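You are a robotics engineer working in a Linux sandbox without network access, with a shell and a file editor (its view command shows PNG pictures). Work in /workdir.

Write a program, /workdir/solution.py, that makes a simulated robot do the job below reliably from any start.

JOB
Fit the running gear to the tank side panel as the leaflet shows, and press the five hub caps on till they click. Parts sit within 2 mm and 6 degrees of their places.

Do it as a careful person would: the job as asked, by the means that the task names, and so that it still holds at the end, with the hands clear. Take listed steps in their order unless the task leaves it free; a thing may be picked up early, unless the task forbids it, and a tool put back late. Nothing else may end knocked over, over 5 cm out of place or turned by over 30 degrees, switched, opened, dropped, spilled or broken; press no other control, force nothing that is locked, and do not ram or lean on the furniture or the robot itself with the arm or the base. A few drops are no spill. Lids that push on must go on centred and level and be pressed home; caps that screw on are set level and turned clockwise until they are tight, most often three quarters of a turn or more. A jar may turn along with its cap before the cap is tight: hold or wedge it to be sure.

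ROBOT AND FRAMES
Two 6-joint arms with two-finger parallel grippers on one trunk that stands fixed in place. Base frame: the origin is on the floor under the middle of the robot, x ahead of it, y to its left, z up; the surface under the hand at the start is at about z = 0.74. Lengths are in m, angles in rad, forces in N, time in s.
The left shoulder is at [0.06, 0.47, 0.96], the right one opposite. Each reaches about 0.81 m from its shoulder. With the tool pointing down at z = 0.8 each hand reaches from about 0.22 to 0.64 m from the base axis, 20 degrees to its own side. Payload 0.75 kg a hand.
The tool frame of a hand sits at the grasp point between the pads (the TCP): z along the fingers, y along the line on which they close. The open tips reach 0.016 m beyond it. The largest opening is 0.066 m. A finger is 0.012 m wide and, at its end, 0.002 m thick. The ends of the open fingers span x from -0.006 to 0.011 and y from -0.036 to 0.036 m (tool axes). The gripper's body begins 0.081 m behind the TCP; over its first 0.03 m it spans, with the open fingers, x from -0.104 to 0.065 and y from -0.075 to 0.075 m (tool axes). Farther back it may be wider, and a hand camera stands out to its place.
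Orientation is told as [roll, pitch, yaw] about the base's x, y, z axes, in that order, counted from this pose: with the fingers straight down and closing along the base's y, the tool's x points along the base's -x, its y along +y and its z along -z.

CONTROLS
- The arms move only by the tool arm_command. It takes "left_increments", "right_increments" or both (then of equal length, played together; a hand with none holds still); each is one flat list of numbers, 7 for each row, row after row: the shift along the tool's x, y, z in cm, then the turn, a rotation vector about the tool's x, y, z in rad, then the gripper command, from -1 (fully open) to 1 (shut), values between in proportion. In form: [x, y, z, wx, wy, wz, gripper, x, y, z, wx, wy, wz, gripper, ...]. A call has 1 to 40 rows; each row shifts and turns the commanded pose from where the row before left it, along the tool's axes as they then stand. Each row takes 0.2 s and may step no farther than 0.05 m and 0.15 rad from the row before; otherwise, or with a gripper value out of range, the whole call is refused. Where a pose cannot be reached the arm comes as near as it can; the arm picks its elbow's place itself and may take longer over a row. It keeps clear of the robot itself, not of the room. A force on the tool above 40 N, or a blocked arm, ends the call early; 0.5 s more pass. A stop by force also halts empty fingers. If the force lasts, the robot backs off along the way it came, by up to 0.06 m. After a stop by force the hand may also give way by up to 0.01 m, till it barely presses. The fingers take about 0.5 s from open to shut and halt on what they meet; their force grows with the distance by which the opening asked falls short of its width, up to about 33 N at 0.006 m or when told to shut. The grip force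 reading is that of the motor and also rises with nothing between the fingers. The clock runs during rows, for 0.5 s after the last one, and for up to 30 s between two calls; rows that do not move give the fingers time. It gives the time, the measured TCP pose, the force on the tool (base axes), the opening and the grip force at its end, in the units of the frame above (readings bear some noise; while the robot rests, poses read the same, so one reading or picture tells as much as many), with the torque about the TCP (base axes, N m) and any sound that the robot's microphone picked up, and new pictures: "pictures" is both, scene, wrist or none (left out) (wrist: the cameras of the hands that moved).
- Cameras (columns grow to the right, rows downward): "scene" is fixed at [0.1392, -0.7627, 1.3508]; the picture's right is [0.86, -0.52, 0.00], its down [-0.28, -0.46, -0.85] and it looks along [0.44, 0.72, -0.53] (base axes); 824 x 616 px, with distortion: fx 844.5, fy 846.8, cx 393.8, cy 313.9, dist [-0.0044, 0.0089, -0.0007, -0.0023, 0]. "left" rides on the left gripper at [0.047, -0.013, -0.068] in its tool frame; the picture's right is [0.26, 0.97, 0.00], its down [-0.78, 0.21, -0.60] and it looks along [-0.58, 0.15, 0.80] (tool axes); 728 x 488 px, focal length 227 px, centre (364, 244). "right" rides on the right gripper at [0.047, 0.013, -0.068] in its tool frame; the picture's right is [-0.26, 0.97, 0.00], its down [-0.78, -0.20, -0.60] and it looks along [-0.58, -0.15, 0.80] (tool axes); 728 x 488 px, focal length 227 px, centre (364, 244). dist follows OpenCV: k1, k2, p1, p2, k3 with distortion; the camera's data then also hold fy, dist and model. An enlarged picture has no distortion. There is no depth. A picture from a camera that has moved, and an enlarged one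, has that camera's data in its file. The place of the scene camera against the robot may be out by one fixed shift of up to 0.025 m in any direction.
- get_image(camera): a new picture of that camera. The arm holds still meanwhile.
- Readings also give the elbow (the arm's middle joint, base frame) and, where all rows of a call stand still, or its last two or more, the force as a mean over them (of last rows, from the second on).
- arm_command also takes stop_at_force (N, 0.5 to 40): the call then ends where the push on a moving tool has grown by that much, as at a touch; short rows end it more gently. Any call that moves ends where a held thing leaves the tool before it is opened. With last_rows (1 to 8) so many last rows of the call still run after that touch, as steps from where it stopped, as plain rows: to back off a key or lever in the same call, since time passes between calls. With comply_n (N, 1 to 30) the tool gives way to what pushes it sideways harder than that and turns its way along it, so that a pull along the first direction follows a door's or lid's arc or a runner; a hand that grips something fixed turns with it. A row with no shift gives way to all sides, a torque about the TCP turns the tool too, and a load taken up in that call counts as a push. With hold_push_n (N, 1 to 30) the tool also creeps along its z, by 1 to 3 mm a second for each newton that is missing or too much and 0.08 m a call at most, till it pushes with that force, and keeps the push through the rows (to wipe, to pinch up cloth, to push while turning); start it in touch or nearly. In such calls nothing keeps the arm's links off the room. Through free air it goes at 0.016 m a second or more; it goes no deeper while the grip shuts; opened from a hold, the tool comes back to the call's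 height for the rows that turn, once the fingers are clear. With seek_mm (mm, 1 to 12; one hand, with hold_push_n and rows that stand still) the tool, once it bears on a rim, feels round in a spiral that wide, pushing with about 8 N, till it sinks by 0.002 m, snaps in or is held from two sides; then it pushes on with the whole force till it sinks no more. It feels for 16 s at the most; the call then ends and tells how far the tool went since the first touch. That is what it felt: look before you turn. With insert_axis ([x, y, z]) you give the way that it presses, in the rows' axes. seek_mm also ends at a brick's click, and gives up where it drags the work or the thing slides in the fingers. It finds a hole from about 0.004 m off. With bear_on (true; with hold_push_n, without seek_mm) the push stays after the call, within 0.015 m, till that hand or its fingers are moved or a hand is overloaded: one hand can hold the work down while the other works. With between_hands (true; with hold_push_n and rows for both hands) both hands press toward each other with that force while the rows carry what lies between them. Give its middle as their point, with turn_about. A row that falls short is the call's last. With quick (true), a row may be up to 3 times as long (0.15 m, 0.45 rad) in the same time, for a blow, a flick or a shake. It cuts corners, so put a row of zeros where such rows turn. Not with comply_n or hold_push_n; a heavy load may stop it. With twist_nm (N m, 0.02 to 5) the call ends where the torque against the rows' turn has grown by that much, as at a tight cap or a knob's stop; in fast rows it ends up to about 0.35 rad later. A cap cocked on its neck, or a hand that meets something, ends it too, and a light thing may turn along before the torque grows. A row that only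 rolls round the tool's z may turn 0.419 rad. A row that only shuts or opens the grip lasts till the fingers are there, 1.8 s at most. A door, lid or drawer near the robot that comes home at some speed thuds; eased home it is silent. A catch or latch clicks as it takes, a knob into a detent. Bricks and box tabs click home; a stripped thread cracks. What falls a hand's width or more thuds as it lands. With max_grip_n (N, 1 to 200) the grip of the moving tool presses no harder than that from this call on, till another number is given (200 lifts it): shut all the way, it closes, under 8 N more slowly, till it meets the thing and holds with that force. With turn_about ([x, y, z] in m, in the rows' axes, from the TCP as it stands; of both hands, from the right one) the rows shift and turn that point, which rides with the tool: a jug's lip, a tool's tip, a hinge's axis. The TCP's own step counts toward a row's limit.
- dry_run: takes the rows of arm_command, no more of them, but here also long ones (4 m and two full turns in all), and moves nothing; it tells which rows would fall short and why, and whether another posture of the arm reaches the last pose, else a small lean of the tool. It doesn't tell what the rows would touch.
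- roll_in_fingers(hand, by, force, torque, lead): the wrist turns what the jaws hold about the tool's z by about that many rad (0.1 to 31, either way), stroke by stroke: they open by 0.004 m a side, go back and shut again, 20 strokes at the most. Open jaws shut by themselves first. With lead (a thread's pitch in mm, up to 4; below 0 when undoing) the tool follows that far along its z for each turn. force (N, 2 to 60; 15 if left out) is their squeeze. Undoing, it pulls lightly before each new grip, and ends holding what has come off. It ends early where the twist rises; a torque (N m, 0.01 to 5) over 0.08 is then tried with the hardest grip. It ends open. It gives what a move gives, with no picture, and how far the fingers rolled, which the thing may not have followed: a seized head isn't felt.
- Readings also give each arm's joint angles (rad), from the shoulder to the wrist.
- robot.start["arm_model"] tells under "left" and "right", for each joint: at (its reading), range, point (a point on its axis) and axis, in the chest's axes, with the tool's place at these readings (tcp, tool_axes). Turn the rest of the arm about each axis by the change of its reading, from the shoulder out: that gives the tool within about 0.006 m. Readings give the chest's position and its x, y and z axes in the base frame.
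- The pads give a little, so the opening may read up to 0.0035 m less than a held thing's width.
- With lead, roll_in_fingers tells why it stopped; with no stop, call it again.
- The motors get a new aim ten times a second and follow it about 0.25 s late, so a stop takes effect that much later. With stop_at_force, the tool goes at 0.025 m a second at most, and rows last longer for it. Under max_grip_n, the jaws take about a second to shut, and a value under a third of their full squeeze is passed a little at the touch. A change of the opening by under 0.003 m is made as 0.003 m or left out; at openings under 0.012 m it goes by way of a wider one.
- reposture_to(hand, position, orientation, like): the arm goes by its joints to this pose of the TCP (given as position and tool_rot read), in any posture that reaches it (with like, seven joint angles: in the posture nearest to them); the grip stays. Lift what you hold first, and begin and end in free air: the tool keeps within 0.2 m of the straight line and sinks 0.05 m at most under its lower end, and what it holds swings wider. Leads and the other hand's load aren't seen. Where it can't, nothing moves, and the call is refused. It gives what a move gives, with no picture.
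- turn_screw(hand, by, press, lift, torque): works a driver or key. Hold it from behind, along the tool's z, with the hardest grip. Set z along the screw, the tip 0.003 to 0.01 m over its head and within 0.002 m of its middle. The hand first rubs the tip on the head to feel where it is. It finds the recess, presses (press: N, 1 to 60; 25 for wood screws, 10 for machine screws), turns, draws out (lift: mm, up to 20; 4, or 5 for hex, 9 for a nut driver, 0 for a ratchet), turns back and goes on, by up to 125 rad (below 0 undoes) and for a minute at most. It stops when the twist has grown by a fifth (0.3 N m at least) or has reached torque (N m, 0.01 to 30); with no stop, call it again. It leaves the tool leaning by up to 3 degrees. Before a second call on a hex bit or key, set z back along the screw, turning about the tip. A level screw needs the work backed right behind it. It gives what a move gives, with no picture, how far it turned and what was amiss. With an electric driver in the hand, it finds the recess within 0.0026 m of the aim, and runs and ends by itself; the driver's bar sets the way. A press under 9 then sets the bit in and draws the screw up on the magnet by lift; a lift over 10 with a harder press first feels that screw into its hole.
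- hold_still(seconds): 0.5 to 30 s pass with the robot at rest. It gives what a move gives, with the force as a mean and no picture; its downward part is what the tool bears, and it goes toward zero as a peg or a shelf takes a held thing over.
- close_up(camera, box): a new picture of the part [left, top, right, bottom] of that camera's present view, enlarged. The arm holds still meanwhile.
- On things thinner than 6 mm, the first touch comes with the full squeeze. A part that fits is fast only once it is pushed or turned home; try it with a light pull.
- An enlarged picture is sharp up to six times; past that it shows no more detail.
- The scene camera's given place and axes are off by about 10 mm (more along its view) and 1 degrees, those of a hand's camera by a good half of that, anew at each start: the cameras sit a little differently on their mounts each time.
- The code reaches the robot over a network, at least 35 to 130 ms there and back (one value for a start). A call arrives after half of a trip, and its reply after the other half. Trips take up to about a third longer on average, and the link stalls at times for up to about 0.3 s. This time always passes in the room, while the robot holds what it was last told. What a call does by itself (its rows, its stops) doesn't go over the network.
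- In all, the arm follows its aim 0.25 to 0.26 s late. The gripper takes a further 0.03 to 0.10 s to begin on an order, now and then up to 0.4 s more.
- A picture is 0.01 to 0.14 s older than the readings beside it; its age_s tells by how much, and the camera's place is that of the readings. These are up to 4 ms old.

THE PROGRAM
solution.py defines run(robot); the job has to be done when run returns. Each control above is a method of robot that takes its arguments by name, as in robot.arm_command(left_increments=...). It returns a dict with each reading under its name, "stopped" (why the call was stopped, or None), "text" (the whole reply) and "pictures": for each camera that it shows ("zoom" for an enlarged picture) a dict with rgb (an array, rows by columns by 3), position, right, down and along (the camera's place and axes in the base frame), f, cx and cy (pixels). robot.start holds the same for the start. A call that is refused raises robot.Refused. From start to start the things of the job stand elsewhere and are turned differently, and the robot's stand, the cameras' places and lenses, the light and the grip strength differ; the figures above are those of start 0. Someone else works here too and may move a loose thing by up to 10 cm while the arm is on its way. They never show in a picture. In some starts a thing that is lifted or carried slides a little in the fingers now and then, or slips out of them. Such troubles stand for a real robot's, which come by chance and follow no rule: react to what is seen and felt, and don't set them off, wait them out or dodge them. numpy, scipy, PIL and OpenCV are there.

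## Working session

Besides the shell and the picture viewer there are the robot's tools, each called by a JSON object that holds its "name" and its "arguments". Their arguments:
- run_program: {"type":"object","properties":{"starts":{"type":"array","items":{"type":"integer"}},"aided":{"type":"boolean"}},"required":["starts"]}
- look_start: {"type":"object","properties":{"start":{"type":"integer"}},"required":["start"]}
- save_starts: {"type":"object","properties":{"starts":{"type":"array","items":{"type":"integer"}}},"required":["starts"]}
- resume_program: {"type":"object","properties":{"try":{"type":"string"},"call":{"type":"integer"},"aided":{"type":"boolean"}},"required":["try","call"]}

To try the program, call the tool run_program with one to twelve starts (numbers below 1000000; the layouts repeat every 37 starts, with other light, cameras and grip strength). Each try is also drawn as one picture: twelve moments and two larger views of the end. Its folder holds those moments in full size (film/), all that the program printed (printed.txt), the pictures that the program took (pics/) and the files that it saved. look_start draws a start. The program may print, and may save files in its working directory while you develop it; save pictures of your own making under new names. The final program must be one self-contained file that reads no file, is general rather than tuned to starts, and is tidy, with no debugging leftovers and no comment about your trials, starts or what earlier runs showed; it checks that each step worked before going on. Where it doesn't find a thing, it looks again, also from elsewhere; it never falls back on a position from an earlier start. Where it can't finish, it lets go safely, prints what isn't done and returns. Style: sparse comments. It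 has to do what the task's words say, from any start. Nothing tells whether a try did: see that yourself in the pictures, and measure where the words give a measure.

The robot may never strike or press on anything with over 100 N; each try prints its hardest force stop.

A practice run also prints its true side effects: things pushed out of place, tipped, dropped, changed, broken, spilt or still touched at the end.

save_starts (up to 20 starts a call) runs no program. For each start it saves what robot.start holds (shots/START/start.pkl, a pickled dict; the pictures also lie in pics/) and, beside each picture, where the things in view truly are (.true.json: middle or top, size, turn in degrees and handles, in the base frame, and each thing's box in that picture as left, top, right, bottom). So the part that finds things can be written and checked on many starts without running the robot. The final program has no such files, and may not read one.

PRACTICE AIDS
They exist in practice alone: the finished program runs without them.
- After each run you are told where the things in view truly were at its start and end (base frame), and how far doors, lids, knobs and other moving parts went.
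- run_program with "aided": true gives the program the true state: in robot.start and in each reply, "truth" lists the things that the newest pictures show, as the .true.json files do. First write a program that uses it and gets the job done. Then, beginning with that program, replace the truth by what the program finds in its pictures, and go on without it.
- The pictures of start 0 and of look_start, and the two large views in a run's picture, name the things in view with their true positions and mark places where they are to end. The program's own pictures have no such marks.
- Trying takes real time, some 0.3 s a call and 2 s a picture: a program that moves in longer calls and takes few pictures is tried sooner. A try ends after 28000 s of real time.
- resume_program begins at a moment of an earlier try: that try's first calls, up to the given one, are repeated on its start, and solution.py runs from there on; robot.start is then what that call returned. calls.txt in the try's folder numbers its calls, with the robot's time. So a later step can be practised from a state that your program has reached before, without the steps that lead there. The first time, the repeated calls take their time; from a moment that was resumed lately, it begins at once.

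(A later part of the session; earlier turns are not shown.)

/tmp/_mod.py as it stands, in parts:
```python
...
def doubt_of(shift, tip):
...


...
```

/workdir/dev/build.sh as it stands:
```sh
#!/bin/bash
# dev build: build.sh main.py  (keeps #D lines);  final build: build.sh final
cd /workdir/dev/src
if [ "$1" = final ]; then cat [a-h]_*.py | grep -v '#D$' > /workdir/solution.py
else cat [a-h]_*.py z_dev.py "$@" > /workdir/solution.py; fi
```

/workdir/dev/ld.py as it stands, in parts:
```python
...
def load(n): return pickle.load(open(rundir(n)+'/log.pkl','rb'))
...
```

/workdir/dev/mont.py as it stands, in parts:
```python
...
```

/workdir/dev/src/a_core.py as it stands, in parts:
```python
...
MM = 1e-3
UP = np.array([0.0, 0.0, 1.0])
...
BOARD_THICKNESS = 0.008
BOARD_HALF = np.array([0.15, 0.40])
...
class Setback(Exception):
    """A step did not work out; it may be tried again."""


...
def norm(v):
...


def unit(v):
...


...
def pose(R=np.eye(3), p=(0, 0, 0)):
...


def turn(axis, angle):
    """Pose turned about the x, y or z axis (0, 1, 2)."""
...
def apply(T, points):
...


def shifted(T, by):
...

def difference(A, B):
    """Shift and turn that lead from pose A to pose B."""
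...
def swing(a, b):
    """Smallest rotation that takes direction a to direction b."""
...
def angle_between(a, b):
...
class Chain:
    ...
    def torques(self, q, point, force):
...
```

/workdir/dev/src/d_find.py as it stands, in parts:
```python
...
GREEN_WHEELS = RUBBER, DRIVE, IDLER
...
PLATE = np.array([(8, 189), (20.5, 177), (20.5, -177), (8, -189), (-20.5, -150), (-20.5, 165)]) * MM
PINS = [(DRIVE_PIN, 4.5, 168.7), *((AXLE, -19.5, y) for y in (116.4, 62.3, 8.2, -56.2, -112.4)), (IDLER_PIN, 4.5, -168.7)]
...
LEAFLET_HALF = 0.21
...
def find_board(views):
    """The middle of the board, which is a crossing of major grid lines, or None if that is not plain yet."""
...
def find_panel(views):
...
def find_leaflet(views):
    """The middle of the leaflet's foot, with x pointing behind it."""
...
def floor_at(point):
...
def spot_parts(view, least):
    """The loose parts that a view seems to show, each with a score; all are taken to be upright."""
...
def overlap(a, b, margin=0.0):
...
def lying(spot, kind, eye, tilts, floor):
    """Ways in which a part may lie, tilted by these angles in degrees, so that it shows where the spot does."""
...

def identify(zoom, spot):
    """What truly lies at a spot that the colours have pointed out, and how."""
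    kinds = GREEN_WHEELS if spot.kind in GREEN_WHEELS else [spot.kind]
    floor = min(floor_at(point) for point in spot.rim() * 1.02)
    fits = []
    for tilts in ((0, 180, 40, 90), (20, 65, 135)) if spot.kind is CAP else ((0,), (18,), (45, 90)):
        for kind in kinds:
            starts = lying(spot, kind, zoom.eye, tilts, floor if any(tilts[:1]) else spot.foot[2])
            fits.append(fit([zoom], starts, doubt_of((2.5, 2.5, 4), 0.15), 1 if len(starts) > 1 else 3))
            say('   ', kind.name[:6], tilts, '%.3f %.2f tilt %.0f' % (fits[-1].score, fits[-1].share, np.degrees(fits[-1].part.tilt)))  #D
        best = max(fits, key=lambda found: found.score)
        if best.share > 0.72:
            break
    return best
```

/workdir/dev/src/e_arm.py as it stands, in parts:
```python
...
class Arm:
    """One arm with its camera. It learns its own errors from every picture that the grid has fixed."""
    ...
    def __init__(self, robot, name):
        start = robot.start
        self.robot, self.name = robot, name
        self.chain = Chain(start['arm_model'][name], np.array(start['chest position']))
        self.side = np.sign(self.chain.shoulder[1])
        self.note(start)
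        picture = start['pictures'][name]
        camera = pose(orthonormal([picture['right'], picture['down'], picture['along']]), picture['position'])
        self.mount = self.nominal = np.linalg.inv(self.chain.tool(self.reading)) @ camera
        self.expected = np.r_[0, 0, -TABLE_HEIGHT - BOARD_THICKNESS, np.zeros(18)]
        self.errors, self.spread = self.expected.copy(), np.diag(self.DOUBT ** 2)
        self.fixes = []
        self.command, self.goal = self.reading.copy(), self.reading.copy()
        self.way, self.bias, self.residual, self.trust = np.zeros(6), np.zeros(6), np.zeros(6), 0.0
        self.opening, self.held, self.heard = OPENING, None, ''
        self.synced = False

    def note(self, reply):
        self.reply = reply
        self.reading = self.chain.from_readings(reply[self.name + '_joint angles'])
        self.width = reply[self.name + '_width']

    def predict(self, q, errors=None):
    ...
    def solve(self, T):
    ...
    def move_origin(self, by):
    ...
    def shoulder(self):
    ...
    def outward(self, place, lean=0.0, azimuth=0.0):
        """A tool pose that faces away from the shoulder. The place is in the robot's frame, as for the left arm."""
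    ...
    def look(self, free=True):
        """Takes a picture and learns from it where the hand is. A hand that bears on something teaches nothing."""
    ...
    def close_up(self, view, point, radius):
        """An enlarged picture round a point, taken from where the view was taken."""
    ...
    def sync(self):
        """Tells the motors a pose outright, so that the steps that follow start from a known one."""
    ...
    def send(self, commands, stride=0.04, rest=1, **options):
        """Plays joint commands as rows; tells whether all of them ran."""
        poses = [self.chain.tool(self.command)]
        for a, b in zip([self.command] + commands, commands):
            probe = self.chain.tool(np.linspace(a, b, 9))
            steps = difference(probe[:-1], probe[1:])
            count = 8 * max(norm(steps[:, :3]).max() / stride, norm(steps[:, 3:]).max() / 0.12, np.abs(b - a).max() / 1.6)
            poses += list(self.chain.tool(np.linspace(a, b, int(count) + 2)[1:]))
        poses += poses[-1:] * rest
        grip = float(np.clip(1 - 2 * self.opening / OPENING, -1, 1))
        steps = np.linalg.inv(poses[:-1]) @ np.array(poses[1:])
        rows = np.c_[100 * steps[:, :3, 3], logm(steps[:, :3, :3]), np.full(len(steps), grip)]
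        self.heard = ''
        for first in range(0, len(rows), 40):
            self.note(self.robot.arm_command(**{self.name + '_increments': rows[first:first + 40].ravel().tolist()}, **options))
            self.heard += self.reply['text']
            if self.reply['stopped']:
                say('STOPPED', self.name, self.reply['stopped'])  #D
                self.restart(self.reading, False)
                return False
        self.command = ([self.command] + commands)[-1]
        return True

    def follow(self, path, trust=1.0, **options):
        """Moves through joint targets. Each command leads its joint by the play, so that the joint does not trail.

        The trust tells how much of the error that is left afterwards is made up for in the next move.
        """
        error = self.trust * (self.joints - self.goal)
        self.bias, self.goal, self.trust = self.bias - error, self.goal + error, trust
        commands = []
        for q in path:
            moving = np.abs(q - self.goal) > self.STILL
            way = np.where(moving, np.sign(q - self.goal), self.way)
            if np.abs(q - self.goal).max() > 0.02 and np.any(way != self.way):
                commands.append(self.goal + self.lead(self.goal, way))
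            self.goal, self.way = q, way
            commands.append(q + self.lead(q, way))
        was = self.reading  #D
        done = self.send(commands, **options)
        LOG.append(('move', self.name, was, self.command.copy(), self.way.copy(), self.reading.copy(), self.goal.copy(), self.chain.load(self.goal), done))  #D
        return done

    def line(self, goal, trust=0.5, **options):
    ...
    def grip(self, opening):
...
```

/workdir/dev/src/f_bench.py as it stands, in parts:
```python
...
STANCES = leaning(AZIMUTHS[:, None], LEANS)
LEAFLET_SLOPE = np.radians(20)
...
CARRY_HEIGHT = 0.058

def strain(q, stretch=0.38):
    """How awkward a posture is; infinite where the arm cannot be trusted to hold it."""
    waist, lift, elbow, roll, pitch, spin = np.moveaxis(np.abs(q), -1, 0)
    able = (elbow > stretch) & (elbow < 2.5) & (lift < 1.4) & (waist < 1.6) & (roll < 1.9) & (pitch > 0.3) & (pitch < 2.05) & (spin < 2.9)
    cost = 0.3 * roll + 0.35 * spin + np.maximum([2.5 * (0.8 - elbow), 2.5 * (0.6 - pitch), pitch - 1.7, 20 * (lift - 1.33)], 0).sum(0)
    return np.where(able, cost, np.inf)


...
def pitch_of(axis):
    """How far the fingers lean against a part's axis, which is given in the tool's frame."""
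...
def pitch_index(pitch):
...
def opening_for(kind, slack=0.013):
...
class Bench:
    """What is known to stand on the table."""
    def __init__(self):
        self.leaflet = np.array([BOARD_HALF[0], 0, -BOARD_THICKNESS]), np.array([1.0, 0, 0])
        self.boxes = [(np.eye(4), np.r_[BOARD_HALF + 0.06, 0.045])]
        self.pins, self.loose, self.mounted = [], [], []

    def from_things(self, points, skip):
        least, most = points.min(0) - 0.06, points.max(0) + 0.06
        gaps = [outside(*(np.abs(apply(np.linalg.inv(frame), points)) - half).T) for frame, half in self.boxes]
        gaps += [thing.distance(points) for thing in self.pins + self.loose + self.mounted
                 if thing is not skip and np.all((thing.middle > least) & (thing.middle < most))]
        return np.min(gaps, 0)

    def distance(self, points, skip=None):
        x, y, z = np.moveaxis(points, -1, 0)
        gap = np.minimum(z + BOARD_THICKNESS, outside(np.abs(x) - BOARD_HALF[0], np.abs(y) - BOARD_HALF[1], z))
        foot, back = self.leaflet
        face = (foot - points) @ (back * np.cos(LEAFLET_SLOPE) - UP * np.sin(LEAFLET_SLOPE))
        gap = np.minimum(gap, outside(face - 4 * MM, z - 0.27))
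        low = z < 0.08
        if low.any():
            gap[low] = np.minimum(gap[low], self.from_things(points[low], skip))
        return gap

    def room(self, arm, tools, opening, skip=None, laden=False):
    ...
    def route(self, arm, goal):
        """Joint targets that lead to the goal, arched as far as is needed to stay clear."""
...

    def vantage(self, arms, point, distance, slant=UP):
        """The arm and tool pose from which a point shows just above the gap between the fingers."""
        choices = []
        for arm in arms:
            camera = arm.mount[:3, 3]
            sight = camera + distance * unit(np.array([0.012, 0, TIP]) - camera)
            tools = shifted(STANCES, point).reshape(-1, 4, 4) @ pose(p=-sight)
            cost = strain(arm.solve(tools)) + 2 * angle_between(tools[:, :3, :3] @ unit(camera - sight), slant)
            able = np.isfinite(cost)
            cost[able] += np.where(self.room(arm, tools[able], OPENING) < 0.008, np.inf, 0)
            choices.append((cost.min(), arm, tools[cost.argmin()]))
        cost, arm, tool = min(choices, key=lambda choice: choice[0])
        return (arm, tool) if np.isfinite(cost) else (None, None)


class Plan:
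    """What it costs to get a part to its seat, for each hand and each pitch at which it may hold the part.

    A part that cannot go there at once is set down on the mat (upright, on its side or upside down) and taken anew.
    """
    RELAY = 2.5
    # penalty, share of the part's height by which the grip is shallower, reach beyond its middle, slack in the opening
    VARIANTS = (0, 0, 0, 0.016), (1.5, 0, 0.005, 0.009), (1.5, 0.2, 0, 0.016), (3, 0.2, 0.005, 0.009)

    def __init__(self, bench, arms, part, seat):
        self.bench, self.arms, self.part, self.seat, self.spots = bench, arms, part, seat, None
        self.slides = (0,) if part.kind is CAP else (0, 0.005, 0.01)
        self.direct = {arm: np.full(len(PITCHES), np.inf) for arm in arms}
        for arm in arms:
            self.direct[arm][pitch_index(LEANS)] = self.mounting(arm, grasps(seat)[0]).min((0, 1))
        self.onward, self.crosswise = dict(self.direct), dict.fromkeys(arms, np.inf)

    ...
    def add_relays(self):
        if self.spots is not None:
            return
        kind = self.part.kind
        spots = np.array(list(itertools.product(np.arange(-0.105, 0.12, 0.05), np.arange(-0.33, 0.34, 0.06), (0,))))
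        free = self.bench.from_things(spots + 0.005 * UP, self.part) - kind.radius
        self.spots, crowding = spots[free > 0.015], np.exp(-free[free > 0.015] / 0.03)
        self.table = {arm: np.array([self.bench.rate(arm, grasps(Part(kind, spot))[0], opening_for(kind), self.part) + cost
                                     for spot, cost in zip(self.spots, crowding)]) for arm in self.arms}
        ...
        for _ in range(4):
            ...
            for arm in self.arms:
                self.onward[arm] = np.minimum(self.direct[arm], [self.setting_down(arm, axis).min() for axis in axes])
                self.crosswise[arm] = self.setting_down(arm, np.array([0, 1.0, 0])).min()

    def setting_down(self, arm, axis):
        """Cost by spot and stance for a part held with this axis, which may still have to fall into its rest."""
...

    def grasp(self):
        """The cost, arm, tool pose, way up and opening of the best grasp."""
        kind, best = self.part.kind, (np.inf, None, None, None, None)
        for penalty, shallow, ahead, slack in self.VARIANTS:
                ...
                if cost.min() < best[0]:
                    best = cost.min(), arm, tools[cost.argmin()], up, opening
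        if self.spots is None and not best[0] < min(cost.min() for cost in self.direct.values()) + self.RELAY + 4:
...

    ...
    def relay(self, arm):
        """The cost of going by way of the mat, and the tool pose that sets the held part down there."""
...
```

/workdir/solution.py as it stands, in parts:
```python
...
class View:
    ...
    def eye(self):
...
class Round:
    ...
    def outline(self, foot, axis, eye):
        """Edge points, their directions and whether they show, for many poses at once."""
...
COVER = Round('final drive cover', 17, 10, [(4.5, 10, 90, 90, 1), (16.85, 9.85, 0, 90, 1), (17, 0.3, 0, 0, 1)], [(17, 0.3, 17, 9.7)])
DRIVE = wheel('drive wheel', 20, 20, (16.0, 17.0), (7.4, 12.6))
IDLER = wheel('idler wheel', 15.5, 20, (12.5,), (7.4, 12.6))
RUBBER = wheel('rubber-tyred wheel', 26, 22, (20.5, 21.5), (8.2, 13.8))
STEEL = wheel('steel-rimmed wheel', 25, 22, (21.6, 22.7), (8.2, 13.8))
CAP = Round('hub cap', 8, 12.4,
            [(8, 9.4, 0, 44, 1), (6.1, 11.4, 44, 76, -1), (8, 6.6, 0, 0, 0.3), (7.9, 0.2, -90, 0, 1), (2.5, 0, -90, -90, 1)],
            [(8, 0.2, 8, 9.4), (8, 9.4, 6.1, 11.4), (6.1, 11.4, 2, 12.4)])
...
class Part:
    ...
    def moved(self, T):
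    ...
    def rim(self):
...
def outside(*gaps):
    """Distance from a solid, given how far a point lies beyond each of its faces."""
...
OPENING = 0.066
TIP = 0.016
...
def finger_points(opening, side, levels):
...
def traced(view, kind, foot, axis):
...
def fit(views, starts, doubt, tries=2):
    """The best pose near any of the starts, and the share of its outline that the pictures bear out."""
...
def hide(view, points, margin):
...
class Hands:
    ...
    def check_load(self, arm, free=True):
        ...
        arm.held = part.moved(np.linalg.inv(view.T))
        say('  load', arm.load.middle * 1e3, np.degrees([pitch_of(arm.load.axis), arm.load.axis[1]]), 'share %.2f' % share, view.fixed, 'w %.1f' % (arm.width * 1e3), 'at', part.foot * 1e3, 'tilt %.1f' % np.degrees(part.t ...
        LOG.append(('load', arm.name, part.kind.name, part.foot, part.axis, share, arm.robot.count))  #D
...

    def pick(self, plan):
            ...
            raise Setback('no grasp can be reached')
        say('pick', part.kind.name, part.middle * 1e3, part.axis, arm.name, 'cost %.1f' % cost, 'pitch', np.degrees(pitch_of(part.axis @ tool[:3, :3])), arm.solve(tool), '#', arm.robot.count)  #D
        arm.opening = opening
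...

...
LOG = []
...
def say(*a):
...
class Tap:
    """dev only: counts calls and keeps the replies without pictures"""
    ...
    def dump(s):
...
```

View /tmp/m.png

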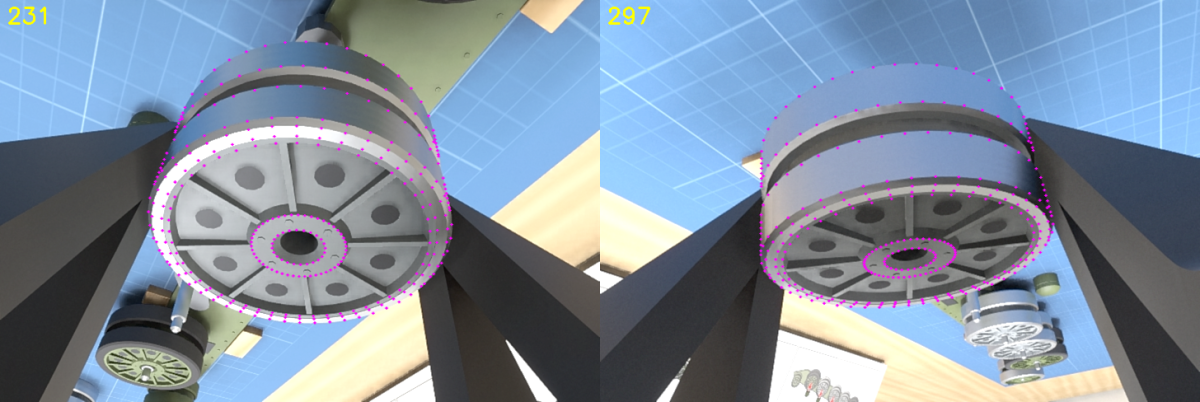

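```bash
cd /workdir/dev; cat ../runs/013_start13/printed.txt | head -20; head -5 ../runs/013_start13/calls.txt | cut -c1-200; python3 - <<'E'
from ld import *
d=load('013');n=0
for i,c in enumerate(d['calls']):
    t=c[2].get('text','')
    if ('out of reach' in t or c[2].get('stopped')) and n<8:
        n+=1;print(i+1,c[2].get('stopped'),'|',[l[:260] for l in t.split('\n') if 'reach' in l or 'stop' in l])
print([k for k in d['calls'][550][2] if not k.startswith(('left','right'))][:20])
E
```

```text
1 0.8 s reposture_to
2 4.2 s arm_command
3 4.9 s reposture_to
4 8.3 s arm_command
5 8.4 s get_image
549 None | ['right hand out of reach, approached as far as the arm can: row 5 (row 5: joint 2 at its end (1 is at the shoulder); short by 0.006 m and 0.052 rad)']
570 None | ["right hand out of reach, approached as far as the arm can: row 2 (row 2: the arm would meet the robot's body; short by 0.005 m and 0.0 rad)"]
573 None | ["right hand out of reach, approached as far as the arm can: row 1 (row 1: the arm would meet the robot's body; short by 0.037 m and 0.017 rad)"]
574 None | ["right hand out of reach, approached as far as the arm can: row 1 (row 1: the arm would meet the robot's body; short by 0.037 m and 0.035 rad)"]
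597 None | ["right hand out of reach, approached as far as the arm can: row 1 (row 1: the arm would meet the robot's body; short by 0.021 m and 0.035 rad)"]
600 stopped in row 2 (right hand): the arm was blocked (hand on the robot's body); the commanded pose is now the measured one | ["right hand out of reach, approached as far as the arm can: row 2 (row 2: the arm would meet the robot's body; short by 0.024 m and 0.052 rad)", 'stops so far: 1', "stopped in row 2 (right hand): the arm was blocked (hand on the robot's body); the commanded pose is now the measured one"]
['stopped', 'text', '5.52 times; it has an f, cx and cy of its own', 'truth', 'pictures']
```

```bash
cd /workdir/dev; python3 - <<'E'
s=open('src/a_core.py').read()
s=s.replace('''    """A step did not work out; it may be tried again."""
''','''    """A step did not work out; it may be tried again. The place tells where a part was last known to be."""

    def __init__(self, why, place=None):
        super().__init__(why)
        self.place = place
''')
open('src/a_core.py','w').write(s)

s=open('src/d_find.py').read()
a=s.index('def identify(')
s=s[:a]+'''def identify(zooms, spot):
    """What truly lies at a spot that the colours have pointed out in the last of the pictures, and how."""
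    kinds = GREEN_WHEELS if spot.kind in GREEN_WHEELS else [spot.kind]
    floor = min(floor_at(point) for point in spot.rim() * 1.02)
    fits = []
    for tilts in ((0, 180, 40, 90), (20, 65, 135)) if spot.kind is CAP else ((0,), (18,), (45, 90)):
        for kind in kinds:
            starts = lying(spot, kind, zooms[-1].eye, tilts, spot.foot[2] if tilts == (0,) else floor)
            fits.append(fit(zooms, starts, doubt_of((2.5, 2.5, 4), 0.15), 1 if len(starts) > 1 else 3))
            say('   ', kind.name[:6], tilts, '%.3f %.2f tilt %.0f' % (fits[-1].score, fits[-1].share, np.degrees(fits[-1].part.tilt)))  #D
        best = max(fits, key=lambda found: found.score)
        if best.share > 0.72:
            break
    return best


def at_rest(part):
    """Sets a part exactly upright if it is nearly so and has level ground under it."""
    floor = floor_at(part.middle)
    if part.tilt < (0.17 if part.kind is CAP else 0.08) and abs(part.foot[2] - floor) < 2.5 * MM:
        return Part(part.kind, np.r_[part.middle[:2], floor])
    return part
'''
open('src/d_find.py','w').write(s)

s=open('src/e_arm.py').read()
s=s.replace("self.opening, self.held, self.heard = OPENING, None, ''","self.opening, self.held = OPENING, None")
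s=s.replace("        self.side = np.sign(self.chain.shoulder[1])\n","        self.side = np.sign(self.chain.shoulder[1])\n        self.sounds = ''\n")
s=s.replace("        self.reply = reply\n","        self.reply = reply\n        self.sounds += str(reply.get('heard', ''))\n")
s=s.replace("        self.heard = ''\n","").replace("            self.heard += self.reply['text']\n","")
s=s.replace("""            if self.reply['stopped']:
                say('STOPPED', self.name, self.reply['stopped'])  #D
""","""            if self.reply.get('heard'): say('  heard', self.reply['heard'], '#', self.robot.count)  #D
            if self.reply['stopped'] or 'out of reach' in self.reply['text']:
                say('STOPPED', self.name, self.reply['stopped'], [l for l in self.reply['text'].split('\\n') if 'out of reach' in l], '#', self.robot.count)  #D
""")
s=s.replace("self.bias, self.goal, self.trust = self.bias - error, self.goal + error, trust","self.bias, self.goal, self.trust = np.clip(self.bias - error, -0.04, 0.04), self.goal + error, trust")
open('src/e_arm.py','w').write(s)

s=open('src/f_bench.py').read()
s=s.replace('''        self.leaflet = np.array([BOARD_HALF[0], 0, -BOARD_THICKNESS]), np.array([1.0, 0, 0])
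''','''        self.leaflet = self.panel = None
''')
a=s.index('        foot, back = self.leaflet');b=s.index('        low = z < 0.08')
s=s[:a]+'''        if self.leaflet:
            frame, half = self.leaflet
            behind, along, _ = np.moveaxis(apply(np.linalg.inv(frame), points), -1, 0)
            face = (z + BOARD_THICKNESS) * np.sin(LEAFLET_SLOPE) - behind * np.cos(LEAFLET_SLOPE)
            gap = np.minimum(gap, outside(face - 4 * MM, z - 0.27, np.abs(along) - half))
'''+s[b:]
s=s.replace('''    def from_things(self''','''    def place_panel(self, frame):
        self.panel = frame
        self.pins = [Part(kind, apply(frame, np.array([x, y, 0]) * MM)) for kind, x, y in PINS]
        self.boxes = [(frame, np.array([0.034, 0.203, 0.005])), (frame @ pose(p=(-0.012, 0, 0)), np.array([0.016, 0.135, 0.009]))]

    def mask_before(self, view, part):
        """Blanks out what stands between the camera and a part."""
        sight = norm((part.middle - view.eye)[:2])
        for thing in self.pins + self.loose + self.mounted:
            if not overlap(thing, part) and norm((thing.middle - view.eye)[:2]) < sight and thing.rim()[:, 2].max() > part.lowest + MM:
                hide(view, thing.rim(), 0.5 * MM)
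        return view

    def mask_known(self, view, plate):
        """Blanks out what is known not to be a loose part."""
        frame, half = self.leaflet
        card = [(x, y, z) for x, z in ((0, -BOARD_THICKNESS), (0.095, 0.26)) for y in np.linspace(-half, half, 40)]
        hide(view, apply(frame, np.array(card)), MM)
        if plate:
            hide(view, apply(self.panel, np.array([(x, y, z) for x, y in PLATE for z in (0, 0.006)])), 0.5 * MM)
        for thing in self.pins + self.mounted:
            hide(view, thing.rim(), 0.5 * MM)

    def from_things(self''')
a=s.index('    def vantage(');b=s.index('class Plan')
s=s[:a]+'''    def vantage(self, arms, point, distance, unlike=()):
        """The arm and tool pose that show a point just above the gap between the fingers, unlike in earlier views."""
        choices = []
        for arm in arms:
            camera = arm.mount[:3, 3]
            sight = camera + distance * unit(np.array([0.012, 0, TIP]) - camera)
            tools = shifted(STANCES, point).reshape(-1, 4, 4) @ pose(p=-sight)
            slant = tools[:, :3, :3] @ unit(camera - sight)
            cost = strain(arm.solve(tools)) + 2 * angle_between(slant, UP)
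            for view in unlike:
                cost += 8 * np.maximum(0.55 - angle_between(slant, unit(view.eye - point)), 0)
            able = np.isfinite(cost)
            if able.any():
                cost[able] += np.where(self.room(arm, tools[able], OPENING) < 0.008, np.inf, 0)
            choices.append((cost.min(), arm, tools[cost.argmin()]))
        cost, arm, tool = min(choices, key=lambda choice: choice[0])
        return (arm, tool) if np.isfinite(cost) else (None, None)


'''+s[b:]
s=s.replace('''    def setting_down(self, arm, axis):''','''    def insist_on_relay(self):
        self.add_relays()
        self.onward = self.indirect

    def setting_down(self, arm, axis):''')
s=s.replace('''                self.onward[arm] = np.minimum(self.direct[arm], [self.setting_down(arm, axis).min() for axis in axes])
''','''                self.indirect[arm] = np.array([self.setting_down(arm, axis).min() for axis in axes])
                self.onward[arm] = np.minimum(self.direct[arm], self.indirect[arm])
''')
s=s.replace("self.onward, self.crosswise = dict(self.direct), dict.fromkeys(arms, np.inf)","self.onward, self.indirect, self.crosswise = dict(self.direct), {}, dict.fromkeys(arms, np.inf)")
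open('src/f_bench.py','w').write(s)
E
cat > src/g_hands.py <<'E'


# ---------------------------------------------------------------- handling parts

class Hands:
    """Both arms; one works while the other waits aside."""
    # joint stiffness, N m per rad
    STIFFNESS = np.array([43.0, 260, 300, 20, 80, 10])

    def __init__(self, robot, bench):
        self.bench = bench
        self.arms = [Arm(robot, name) for name in ('left', 'right')]
        self.parked = set()

    def park(self, arm):
        if arm not in self.parked:
            self.move(arm, arm.outward((0.26, 0.4, 1.02)))
            self.parked.add(arm)

    def move(self, arm, tool):
        self.parked.discard(arm)
        for _ in range(3):
            if not arm.synced:
                self.rise(arm)
                arm.sync()
            if arm.follow(self.bench.route(arm, arm.solve(tool)), trust=0.3):
                return
            self.check_grip(arm)
        raise Setback('the arm cannot get there')

    def travel(self, arm, tool):
        for other in self.arms:
            if other is not arm:
                self.park(other)
        self.move(arm, tool)

    def step(self, arm, tool, trust=0.5):
        if not np.isfinite(strain(arm.solve(tool), 0.25, 0.015)):
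            raise Setback('the pose is out of reach')
        if not arm.line(tool, trust):
            self.check_grip(arm)
            raise Setback('the hand was stopped')

    def rise(self, arm, up=UP):
        """Draws the hand straight back till it and its load are above all that is on the bench."""
        tool = arm.predict(arm.goal)
        lowest = min(arm.load.moved(tool).lowest if arm.held else 1, apply(tool, TIP * UP)[2])
        if up[2] < 0.99:
            tool, lowest = shifted(tool, 0.015 * up), lowest + 0.015 * up[2]
            arm.line(tool)
        if lowest < CARRY_HEIGHT - 5 * MM:
            arm.line(shifted(tool, (CARRY_HEIGHT - lowest) * UP), trust=0.3)

    def look_at(self, point, distance, unlike=()):
        arm, tool = self.bench.vantage(self.arms, point, distance, unlike)
        if arm is None:
            return None, None
        self.travel(arm, tool)
        return arm, arm.look()

    def measure(self, arm, view, part, doubt):
        """Fits a part anew in a close-up; gives None if too little of it is in sight."""
        zoom = self.bench.mask_before(arm.close_up(view, part.middle, part.kind.radius + 0.012), part)
        weight, facing = (traced(zoom, part.kind, part.foot[None], part.axis[None])[2],
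                          part.kind.outline(part.foot[None], part.axis[None], zoom.eye)[2])
        found = fit([zoom], [part], doubt) if weight.sum() > 0.45 * (part.kind.weights * facing).sum() else None
        if found: LOG.append(('load', arm.name, part.kind.name, found.part.foot, found.part.axis, found.share, arm.robot.count))  #D
        return found

    def check_grip(self, arm):
        if arm.held and arm.width < 0.6 * min(2 * arm.held.kind.radius, arm.held.kind.height):
            arm.held = None
            raise Setback('the part has left the fingers', arm.tool[:3, 3])

    def check_load(self, arm, free=True):
        """Looks where the held part is now, in the hand and over the bench."""
        self.check_grip(arm)
        view, load = arm.look(free), arm.load
        zoom = arm.close_up(view, apply(view.T, arm.held.middle), load.kind.radius + 0.012)
        zoom.T = arm.mount
        found = fit([zoom], [load], doubt_of((1, 0.5, 1), (0.03, 0.02)), 0)
        if found.share < 0.6:
            say('  kept %.3f %.2f' % found[1:])  #D
            starts = [load.moved(pose(p=load.middle) @ turn(1, angle) @ pose(p=-load.middle)) for angle in (0, -0.3, 0.3)]
            slid = fit([zoom], starts, doubt_of((3, 0.6, 3), (0.2, 0.03 if abs(load.axis[1]) < 0.2 else 0.3)), 3)
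            found = slid if slid.share > max(found.share + 0.1, 0.5) else found
        if found.share > 0.5:
            arm.held = found.part.moved(np.linalg.inv(arm.mount))
        part = arm.held.moved(view.T)
        say('  load', arm.load.middle * 1e3, np.degrees([pitch_of(arm.load.axis), arm.load.axis[1]]), 'share %.2f' % found.share, '' if view.fixed else 'UNFIXED', 'w %.1f' % (arm.width * 1e3), 'at', part.foot * 1e3, 'tilt %.1f' % np.degrees(part.tilt), '#', arm.robot.count)  #D
        LOG.append(('load', arm.name, part.kind.name, part.foot, part.axis, found.share, arm.robot.count))  #D
        return part

    def pick(self, part, grasp):
        """Closes in on a part in steps, looking at each, and lifts it."""
        arm, tool, up = grasp.arm, grasp.tool @ np.eye(4), grasp.up
        say('pick', part.kind.name, part.middle * 1e3, part.axis, arm.name, 'cost %.1f' % grasp.cost, 'pitch %.0f' % np.degrees(pitch_of(part.axis @ tool[:3, :3])), 'skew %.2f' % (part.axis @ tool[:3, 1]), arm.solve(tool), '#', arm.robot.count)  #D
        self.bench.loose.remove(part)
        try:
            arm.opening = grasp.opening
            self.travel(arm, shifted(tool, 0.02 * up + 0.035 * UP))
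            for height in (0.02, 0.008, 0):
                found = self.measure(arm, arm.look(), part, doubt_of(2, 0.02))
                if found: say('  seen', (found.part.middle - part.middle) * 1e3, 'share %.2f' % found.share, 'tool off', difference(tool, arm.tool)[:3] * 1e3, '#', arm.robot.count)  #D
                if found and found.share < (0.45 if height == 0.02 else 0.35):
                    raise Setback('the part is no longer there')
                if found and found.share > 0.5:
                    shift = (found.part.middle - part.middle) * (1, 1, 0)
                    tool, part = shifted(tool, shift), part.moved(pose(p=shift))
                self.step(arm, shifted(tool, height * up))
            for _ in range(4):
                arm.look()
                off = difference(tool, arm.tool)[:3]
                say('  grip', off * 1e3)  #D
                if abs(off @ up) < 1.5 * MM and norm(off) < 2.5 * MM:
                    break
                if norm(off) > 5 * MM:
                    raise Setback('something is in the way of the fingers')
                self.step(arm, tool)
        except Setback as setback:
            raise Setback(setback, part.middle)
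        arm.trust = 0.0
        held = part.moved(np.linalg.inv(arm.tool))
        arm.grip(0)
        axis = held.axis if abs(held.axis[1]) > 0.5 else unit(held.axis * (1, 0, 1))
        arm.held = Part(part.kind, held.middle * (1, 0, 1) - axis * part.kind.height / 2, axis).moved(np.linalg.inv(arm.mount))
        self.check_grip(arm)
        self.rise(arm, up)
        self.check_load(arm)

    def release(self, arm):
        part = arm.held.moved(arm.tool @ arm.mount)
        arm.held = None
        arm.grip(opening_for(part.kind))
        self.rise(arm)
        return part

    def set_down(self, arm, tool):
        say('set down', arm.name, arm.load.moved(tool).middle * 1e3, arm.load.moved(tool).axis, arm.solve(tool), '#', arm.robot.count)  #D
        self.travel(arm, shifted(tool, CARRY_HEIGHT * UP))
        for height in (0.012, 0.003, 0):
            self.check_load(arm)
            tips = apply(tool, finger_points(arm.width, 1, np.array([TIP])))[:, 2].min()
            self.step(arm, shifted(tool, (height - min(arm.load.moved(tool).lowest, tips)) * UP), 0.5 * (height > 0))
        return self.release(arm)

    def aim(self, arm, tool, foot):
        """The tool pose, near the given one, that holds the load upright with its foot at a point."""
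        R = swing(tool[:3, :3] @ arm.load.axis, UP) @ tool[:3, :3]
        return pose(R, foot - R @ arm.load.foot)

    def line_up(self, arm, tool, top):
        """Brings the held part down step by step till it hangs just over the top of a pin."""
        planned = arm.load
        self.travel(arm, self.aim(arm, tool, top + 0.022 * UP))
        for count, height in enumerate((10, 5, 2.5, 1.5) + (9, 5, 2.5, 1.5) * 3):
            part = self.check_load(arm)
            if norm(arm.load.middle - planned.middle) > 3 * MM or angle_between(arm.load.axis, planned.axis) > 0.12:
                raise Setback('the part has slid in the fingers')
            off = part.foot - top
            say('  over', off * 1e3)  #D
            if off[2] < 6 * MM and norm(off[:2]) < (0.8 + 0.04 * count) * MM and part.tilt < 0.025:
                return
            self.step(arm, self.aim(arm, tool, top + height * MM * UP))
        raise Setback('the part does not come to rest over its pin')

    def mount(self, arm, tool, seat, pin, slide):
        """Threads the held part on its pin and lets go of it there; a cap is pressed home first."""
        top = pin.foot + pin.kind.height * UP
        self.line_up(arm, tool, top)
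        arm.sounds = ''
        if seat.kind is CAP:
            self.step(arm, self.aim(arm, tool, seat.foot + MM * UP), 0)
            self.press(arm, seat)
        else:
            self.step(arm, self.aim(arm, tool, top - 0.012 * UP), 0)
            off = self.check_load(arm, False).foot - top
            say('  in', off * 1e3)  #D
            if off[2] > -8 * MM or norm(off[:2]) > 2.5 * MM:
                raise Setback('the part does not go on its pin')
            self.step(arm, self.aim(arm, tool, seat.foot + slide * UP), 0)
        self.release(arm)

    def press(self, arm, seat):
        """Lets the motors press down through the held cap, harder and harder till it clicks."""
        rest = arm.command
        point = arm.load.moved(arm.chain.tool(arm.reading)).foot
        push = arm.chain.torques(arm.reading, point, -UP) / self.STIFFNESS
        try:
            for force in range(6, 29, 4):
                if 'snap' in arm.sounds or not arm.send([rest + force * push], rest=2):
                    break
                off = self.check_load(arm, False).foot - seat.foot
                say('  press', force, off * 1e3, arm.reply[arm.name + '_contact_force'])  #D
                if 'snap' not in arm.sounds and (off[2] > 4 * MM and force > 6 or norm(off[:2]) > 3 * MM):
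                    break
        finally:
            if arm.synced:
                arm.send([rest])
        if 'snap' not in arm.sounds:
            raise Setback('the cap does not click')
E
cat > src/h_job.py <<'E'


# ---------------------------------------------------------------- the job

# the leaflet's steps: the part, its pin counted from the drive end, and the height of its seat in mm
STEPS = [(COVER, 0, 4), (DRIVE, 0, 14), (IDLER, 6, 11), (RUBBER, 1, 9), (RUBBER, 5, 9), (STEEL, 4, 9), (STEEL, 2, 9), (STEEL, 3, 9),
         *((CAP, pin, 31) for pin in range(1, 6))]
# in the robot's frame, as for the left arm: place, lean, azimuth
LOOKOUTS = [((0.38, 0.28, 0.96), 0, 0), ((0.42, 0.36, 0.94), -0.1, 0.45), ((0.36, 0.14, 0.95), 0.1, -0.3),
            ((0.36, 0.02, 0.98), 0.2, -0.2), ((0.40, 0.50, 0.97), 0, 0.5), ((0.42, 0.20, 1.0), -0.2, 0)]
SURVEY = [(-0.1, 0.34), (0.1, 0.34), (0.12, 0.11), (-0.1, 0.11), (-0.1, -0.11), (0.12, -0.11), (0.1, -0.34), (-0.1, -0.34)]
CLOSER_SURVEY = [(x, y) for i, y in enumerate(np.linspace(0.42, -0.42, 7)) for x in (-0.15, 0.02, 0.15)[::(-1) ** i]]


class Job:
    def __init__(self, robot):
        self.bench = Bench()
        self.hands = Hands(robot, self.bench)
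        self.seats, self.hints, self.examined = [], [], []

    def find_bearings(self, arm):
        """Finds the board, and moves the arm's origin to its middle."""
        views = []
        for lookout in LOOKOUTS * 2:
            self.hands.travel(arm, arm.outward(*lookout))
            views += [view for view in [arm.look()] if view.fixed]
            middle = find_board(views) if len(views) >= 3 else None
            if middle is not None:
                return arm.move_origin(middle)
        raise Setback('the board cannot be found')

    def survey(self, points, distance):
        views = [self.hands.look_at(np.r_[point, 0], distance)[1] for point in points]
        return [view for view in views if view and view.fixed]

    def find_pins(self, frame):
        """Measures the pins one by one; gives the panel's pose that suits them, if enough of them agree."""
        self.bench.place_panel(frame)
        pairs = []
        for group in (self.bench.pins[:2], self.bench.pins[2:5], self.bench.pins[5:]):
            arm, view = self.hands.look_at(np.mean([pin.middle for pin in group], 0), 0.15)
            for pin in group if view and view.fixed else []:
                found = self.hands.measure(arm, view, pin, doubt_of((3, 3, 0.05), 0.001))
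                if found: say('  pin', found.part.foot * 1e3, '%.2f' % found.share)  #D
                if found and found.share > 0.45:
                    pairs.append((pin.foot[:2] @ (1, 1j), found.part.foot[:2] @ (1, 1j)))
        while len(pairs) >= 4:
            model, seen = np.array(pairs).T
            angle = np.angle(np.vdot(model - model.mean(), seen - seen.mean()))
            shift = seen.mean() - np.exp(1j * angle) * model.mean()
            errors = np.abs(np.exp(1j * angle) * model + shift - seen)
            say('  errors', errors * 1e3)  #D
            if errors.max() < 0.7 * MM:
                return shifted(turn(2, angle), (shift.real, shift.imag, 0)) @ frame
            del pairs[errors.argmax()]
        return None

    def get_acquainted(self):
        """Finds the board, the leaflet, the panel and the loose parts."""
        for arm in self.hands.arms:
            self.find_bearings(arm)
        self.bench.leaflet = pose(p=(BOARD_HALF[0] + 0.015, 0, 0)), 0.5
        views = []
        for points, distance in (SURVEY, 0.22), (CLOSER_SURVEY[4:-4:2], 0.19), (CLOSER_SURVEY[5:-4:2], 0.19):
            views += self.survey(points, distance)
            leaflet, panel = find_leaflet(views), find_panel(views)
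            if leaflet is not None and panel is not None:
                self.bench.leaflet = leaflet, LEAFLET_HALF + 0.015
                panel = self.find_pins(panel)
                if panel is not None:
                    break
        else:
            raise Setback('the panel cannot be found')
        self.bench.place_panel(panel)
        say('panel', panel[:3, 3] * 1e3, [pin.foot[:2] * 1e3 for pin in self.bench.pins[::6]])  #D
        self.seats = [Part(kind, self.bench.pins[pin].foot + height * MM * UP) for kind, pin, height in STEPS]
        for view in views:
            self.notice(view)
        self.take_stock(self.open_seats())

    def open_seats(self, kind=None):
        return [seat for seat in self.seats if seat not in self.bench.mounted and kind in (None, seat.kind)]

    def stock(self, kind):
        return [part for part in self.bench.loose if part.kind is kind]

    def notice(self, view, thorough=False):
        """Notes the spots in a view where there seem to be parts that are not known yet."""
        self.bench.mask_known(view, plate=not thorough)
        spots = [(score * (0.8 + 0.2 * unit(view.eye - spot.middle)[2]), spot) for score, spot in spot_parts(view, 0.3)
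                 if not any(overlap(spot, part, 6 * MM) for part in self.bench.loose)]
        self.hints += spots
        return spots

    def examine(self, spot, thorough):
        """Takes a close look at a spot, from two sides if need be, and adds what lies there to the loose parts."""
        self.examined.append(spot)
        zooms = []
        for _ in range(3):
            arm, view = self.hands.look_at(spot.middle, 0.145, zooms)
            near = [pair for pair in self.notice(view, thorough) if overlap(pair[1], spot, 0.012)] if view else []
            if not near:
                return say('nothing at', spot.kind.name, spot.foot * 1e3)  #D
                return
            spot = max(near, key=lambda pair: pair[0])[1]
            zooms.append(self.bench.mask_before(arm.close_up(view, spot.middle, spot.kind.radius + 0.016), spot))
            if spot.kind is CAP and len(zooms) == 1:
                continue
            found = identify(zooms[-2:], spot)
            say('examined', found.part.kind.name, found.part.middle * 1e3, found.part.axis, '%.2f' % found.share, '#', arm.robot.count)  #D
            LOG.append(('load', arm.name, found.part.kind.name, found.part.foot, found.part.axis, found.share, arm.robot.count))  #D
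            if found.share > (0.68 if len(zooms) == 1 else 0.55):
                return self.bench.loose.append(at_rest(found.part))

    def take_stock(self, seats, near=None):
        """Looks about till there is a loose part for each of the seats, starting where one was last seen."""
        # where to look, from how far, whether on the panel too, and the least score that is then worth a close look
        rounds = [([], 0, False, 0.7)]
        if near is not None:
            around = [near[:2] + 0.09 * np.array(way) for way in ((1, 0), (0, 1), (-1, 0), (0, -1))]
            rounds += [([near[:2]], 0.2, False, 0.6), (around, 0.18, False, 0.6), ([near[:2]], 0.15, True, 0.45), (SURVEY, 0.22, False, 0.55)]
        rounds += [([], 0, False, 0.5), (CLOSER_SURVEY, 0.17, True, 0.35)]
        last = np.zeros(3) if near is None else near
        for points, distance, thorough, least in rounds:
            for point in [None] + points:
                for view in self.survey([point] if point is not None else [], distance):
                    self.notice(view, thorough)
                while True:
                    missing = {seat.kind for seat in seats if len(self.stock(seat.kind)) < sum(other.kind is seat.kind for other in seats)}
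                    if not missing:
                        return
                    akin = GREEN_WHEELS if missing.intersection(GREEN_WHEELS) else ()
                    hints = [(score * (1 if spot.kind in missing else 0.8 * (spot.kind in akin)), spot) for score, spot in self.hints
                             if not any(overlap(spot, other, 6 * MM) for other in self.bench.loose + self.examined)]
                    hints = [(score - 0.25 * norm(spot.foot - last), spot) for score, spot in hints
                             if score > (least if point is (points or [None])[-1] else max(least, 0.75))]
                    if not hints:
                        break
                    spot = max(hints, key=lambda pair: pair[0])[1]
                    last = spot.foot
                    self.examine(spot, thorough)
            self.examined.clear()
            self.hints = [pair for pair in self.hints if pair[0] < least]

    def part_for(self, seat, near=None):
        """The parts of a kind go to their seats in the order in which they lie along the board."""
        parts = sorted(self.stock(seat.kind), key=lambda part: part.middle[1])
        seats = sorted(self.open_seats(seat.kind), key=lambda other: other.foot[1])
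        if len(parts) == len(seats) and near is None:
            return parts[seats.index(seat)]
        return min(parts, key=lambda part: norm(part.middle - (seat.foot if near is None else near)), default=None)

    def put_aside(self, arm, plan):
        part = self.hands.set_down(arm, plan.relay(arm)[1])
        self.hints, self.examined = [(1.0, Part(part.kind, part.middle * (1, 1, 0)))], []
        return part.middle

    def recover(self, setback):
        say('SETBACK', setback, setback.place)  #D
        for arm in self.hands.arms:
            if not arm.held and arm.width < arm.opening + 2 * MM < 0.01:
                arm.grip(0.03)
            self.hands.rise(arm)
        if setback.place is not None:
            self.hints, self.examined = [], []
        return setback.place

    def fetch_early(self):
        """Brings forward the parts that would be hard to get at behind the mounted wheels."""
        bench = self.bench
        for index, seat in enumerate(self.seats):
            loose = list(bench.loose)
            for earlier in self.seats[:index]:
                bench.loose = [part for part in bench.loose if part is not self.part_for(earlier)]
                bench.mounted.append(earlier)
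            part = self.part_for(seat)
            plan = part and Plan(bench, self.hands.arms, part, seat)
            later = plan.grasp().cost if plan and part.middle[0] > bench.panel[0, 3] else 0
            if later > 7:
                plan.insist_on_relay()
            bench.loose, bench.mounted = loose, []
            grasp = plan.grasp() if later > 7 else None
            if grasp: say('early?', part.kind.name, part.middle * 1e3, '%.1f %.1f' % (later, grasp.cost))  #D
            if grasp and grasp.cost < later - 1:
                try:
                    self.hands.pick(part, grasp)
                    near = self.put_aside(grasp.arm, plan)
                except Setback as setback:
                    near = self.recover(setback)
                self.let_go()
                self.take_stock(self.open_seats(seat.kind), near)

    def is_seated(self, seat, arm=None):
        """Looks whether a part sits in its place; at first from where the arm is, if one is given."""
        views = []
        for _ in range(3):
            arm, view = (arm, arm.look()) if arm and not views else self.hands.look_at(seat.middle, 0.14, views)
            found = view and self.hands.measure(arm, view, seat, doubt_of(1, 0.03))
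            if found: say('  SEATED', seat.kind.name, (found.part.foot - seat.foot) * 1e3, 'tilt %.1f' % np.degrees(found.part.tilt), '%.2f' % found.share, '#', arm.robot.count)  #D
            if found and found.share > 0.5 and norm(found.part.foot - seat.foot) < 1.6 * MM and found.part.tilt < 0.09:
                return True
            views += [view] if view else []
        return False

    def deliver(self, arm, plan, pin):
        """Mounts the held part, or else sets it down; gives the place where it then lies loose."""
        for _ in range(4):
            cost, tool, slide = plan.mount(arm)
            if not cost < plan.onward[arm][pitch_index(pitch_of(arm.load.axis))] + 1.5 and not cost < plan.relay(arm)[0]:
                break
            say('mount', plan.seat.kind.name, plan.seat.foot * 1e3, 'cost %.1f' % cost, slide, arm.solve(tool))  #D
            try:
                self.hands.mount(arm, tool, plan.seat, pin, slide)
            except Setback as setback:
                if not arm.held:
                    raise
                self.recover(setback)
                continue
            if plan.seat.kind is CAP or self.is_seated(plan.seat, arm):
                return None
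            raise Setback('the part does not sit right', plan.seat.middle)
        return self.put_aside(arm, plan)

    def carry_out(self, seat, pin):
        near = None
        for _ in range(10):
            try:
                self.let_go()
                if near is not None or not self.stock(seat.kind):
                    self.take_stock(self.open_seats(seat.kind), near)
                part = self.part_for(seat, near)
                if part is None:
                    return
                plan = Plan(self.bench, self.hands.arms, part, seat)
                grasp = plan.grasp()
                if grasp.arm is None:
                    return
                self.hands.pick(part, grasp)
                near = self.deliver(grasp.arm, plan, pin)
                if near is None:
                    return self.bench.mounted.append(seat)
            except Setback as setback:
                near = self.recover(setback)
                if near is not None and seat.kind is not CAP and norm(near - seat.middle) < 0.08 and self.is_seated(seat):
                    return self.bench.mounted.append(seat)

    def let_go(self):
        """Sets down whatever a hand still holds."""
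        for arm in self.hands.arms:
            if arm.held:
                self.put_aside(arm, Plan(self.bench, self.hands.arms, arm.held, self.open_seats(arm.held.kind)[0]))

    def work(self):
        self.get_acquainted()
        self.fetch_early()
        for _ in range(2):
            for seat, (_, pin, _) in zip(self.seats, STEPS):
                beneath = [other for other in self.open_seats() if overlap(other, seat) and other.foot[2] < seat.foot[2]]
                if seat in self.open_seats() and not beneath:
                    self.carry_out(seat, self.bench.pins[pin])
        for seat in list(self.bench.mounted):  #D
            if seat.kind is CAP: self.is_seated(seat)  #D


def run(robot):
    job = Job(robot)
    try:
        job.work()
    except Setback as setback:
        print('Giving up:', setback)
    job.let_go()
    for arm in job.hands.arms:
        job.hands.park(arm)
    undone = [seat.kind.name for seat in job.open_seats()] if job.seats else ['everything']
    print('Not fitted: ' + ', '.join(undone) if undone else 'All parts are fitted and the caps have clicked.')
E
python3 - <<'E'
s=open('/workdir/dev/src/f_bench.py').read()
s=s.replace('''def strain(q, stretch=0.38):
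    """How awkward a posture is; infinite where the arm cannot be trusted to hold it."""
''','''def strain(q, stretch=0.38, leeway=0.0):
    """How awkward a posture is; infinite where the arm cannot be trusted to hold it."""
''')
s=s.replace("able = (elbow > stretch) & (elbow < 2.5) & (lift < 1.4) & (waist < 1.6) & (roll < 1.9) & (pitch > 0.3) & (pitch < 2.05) & (spin < 2.9)",
"""able = (elbow > stretch) & (lift < 1.4 + leeway) & (pitch > 0.3 - 4 * leeway)
    able &= np.max([elbow - 2.5, waist - 1.6, roll - 1.9, pitch - 2.05, spin - 2.9], 0) < 4 * leeway""")
s=s.replace('''class Plan:''','''Grasp = collections.namedtuple('Grasp', 'cost arm tool up opening')


class Plan:''')
s=s.replace('''        """The cost, arm, tool pose, way up and opening of the best grasp."""
        kind, best = self.part.kind, (np.inf, None, None, None, None)''','''        kind, best = self.part.kind, Grasp(np.inf, None, None, None, None)''')
s=s.replace("best = cost.min(), arm, tools[cost.argmin()], up, opening","best = Grasp(cost.min(), arm, tools[cost.argmin()], up, opening)").replace("best[0]","best.cost")
open('/workdir/dev/src/f_bench.py','w').write(s)
E
cat > src/x_main.py <<'E'
_run = run
def run(robot):
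    robot = Tap(robot); t0 = time.process_time()
    try: _run(robot)
    finally:
        say('calls', robot.count, 'time', robot.calls[-1][2].get('time_s'), 'cpu %.0f' % (time.process_time() - t0)); robot.dump()
E
./build.sh x_main.py; python3 -m pyflakes ../solution.py 2>/dev/null | head; cd /tmp && python3 -c "import sys;sys.path.insert(0,'/workdir');import solution"
```

```text
(no output)
```

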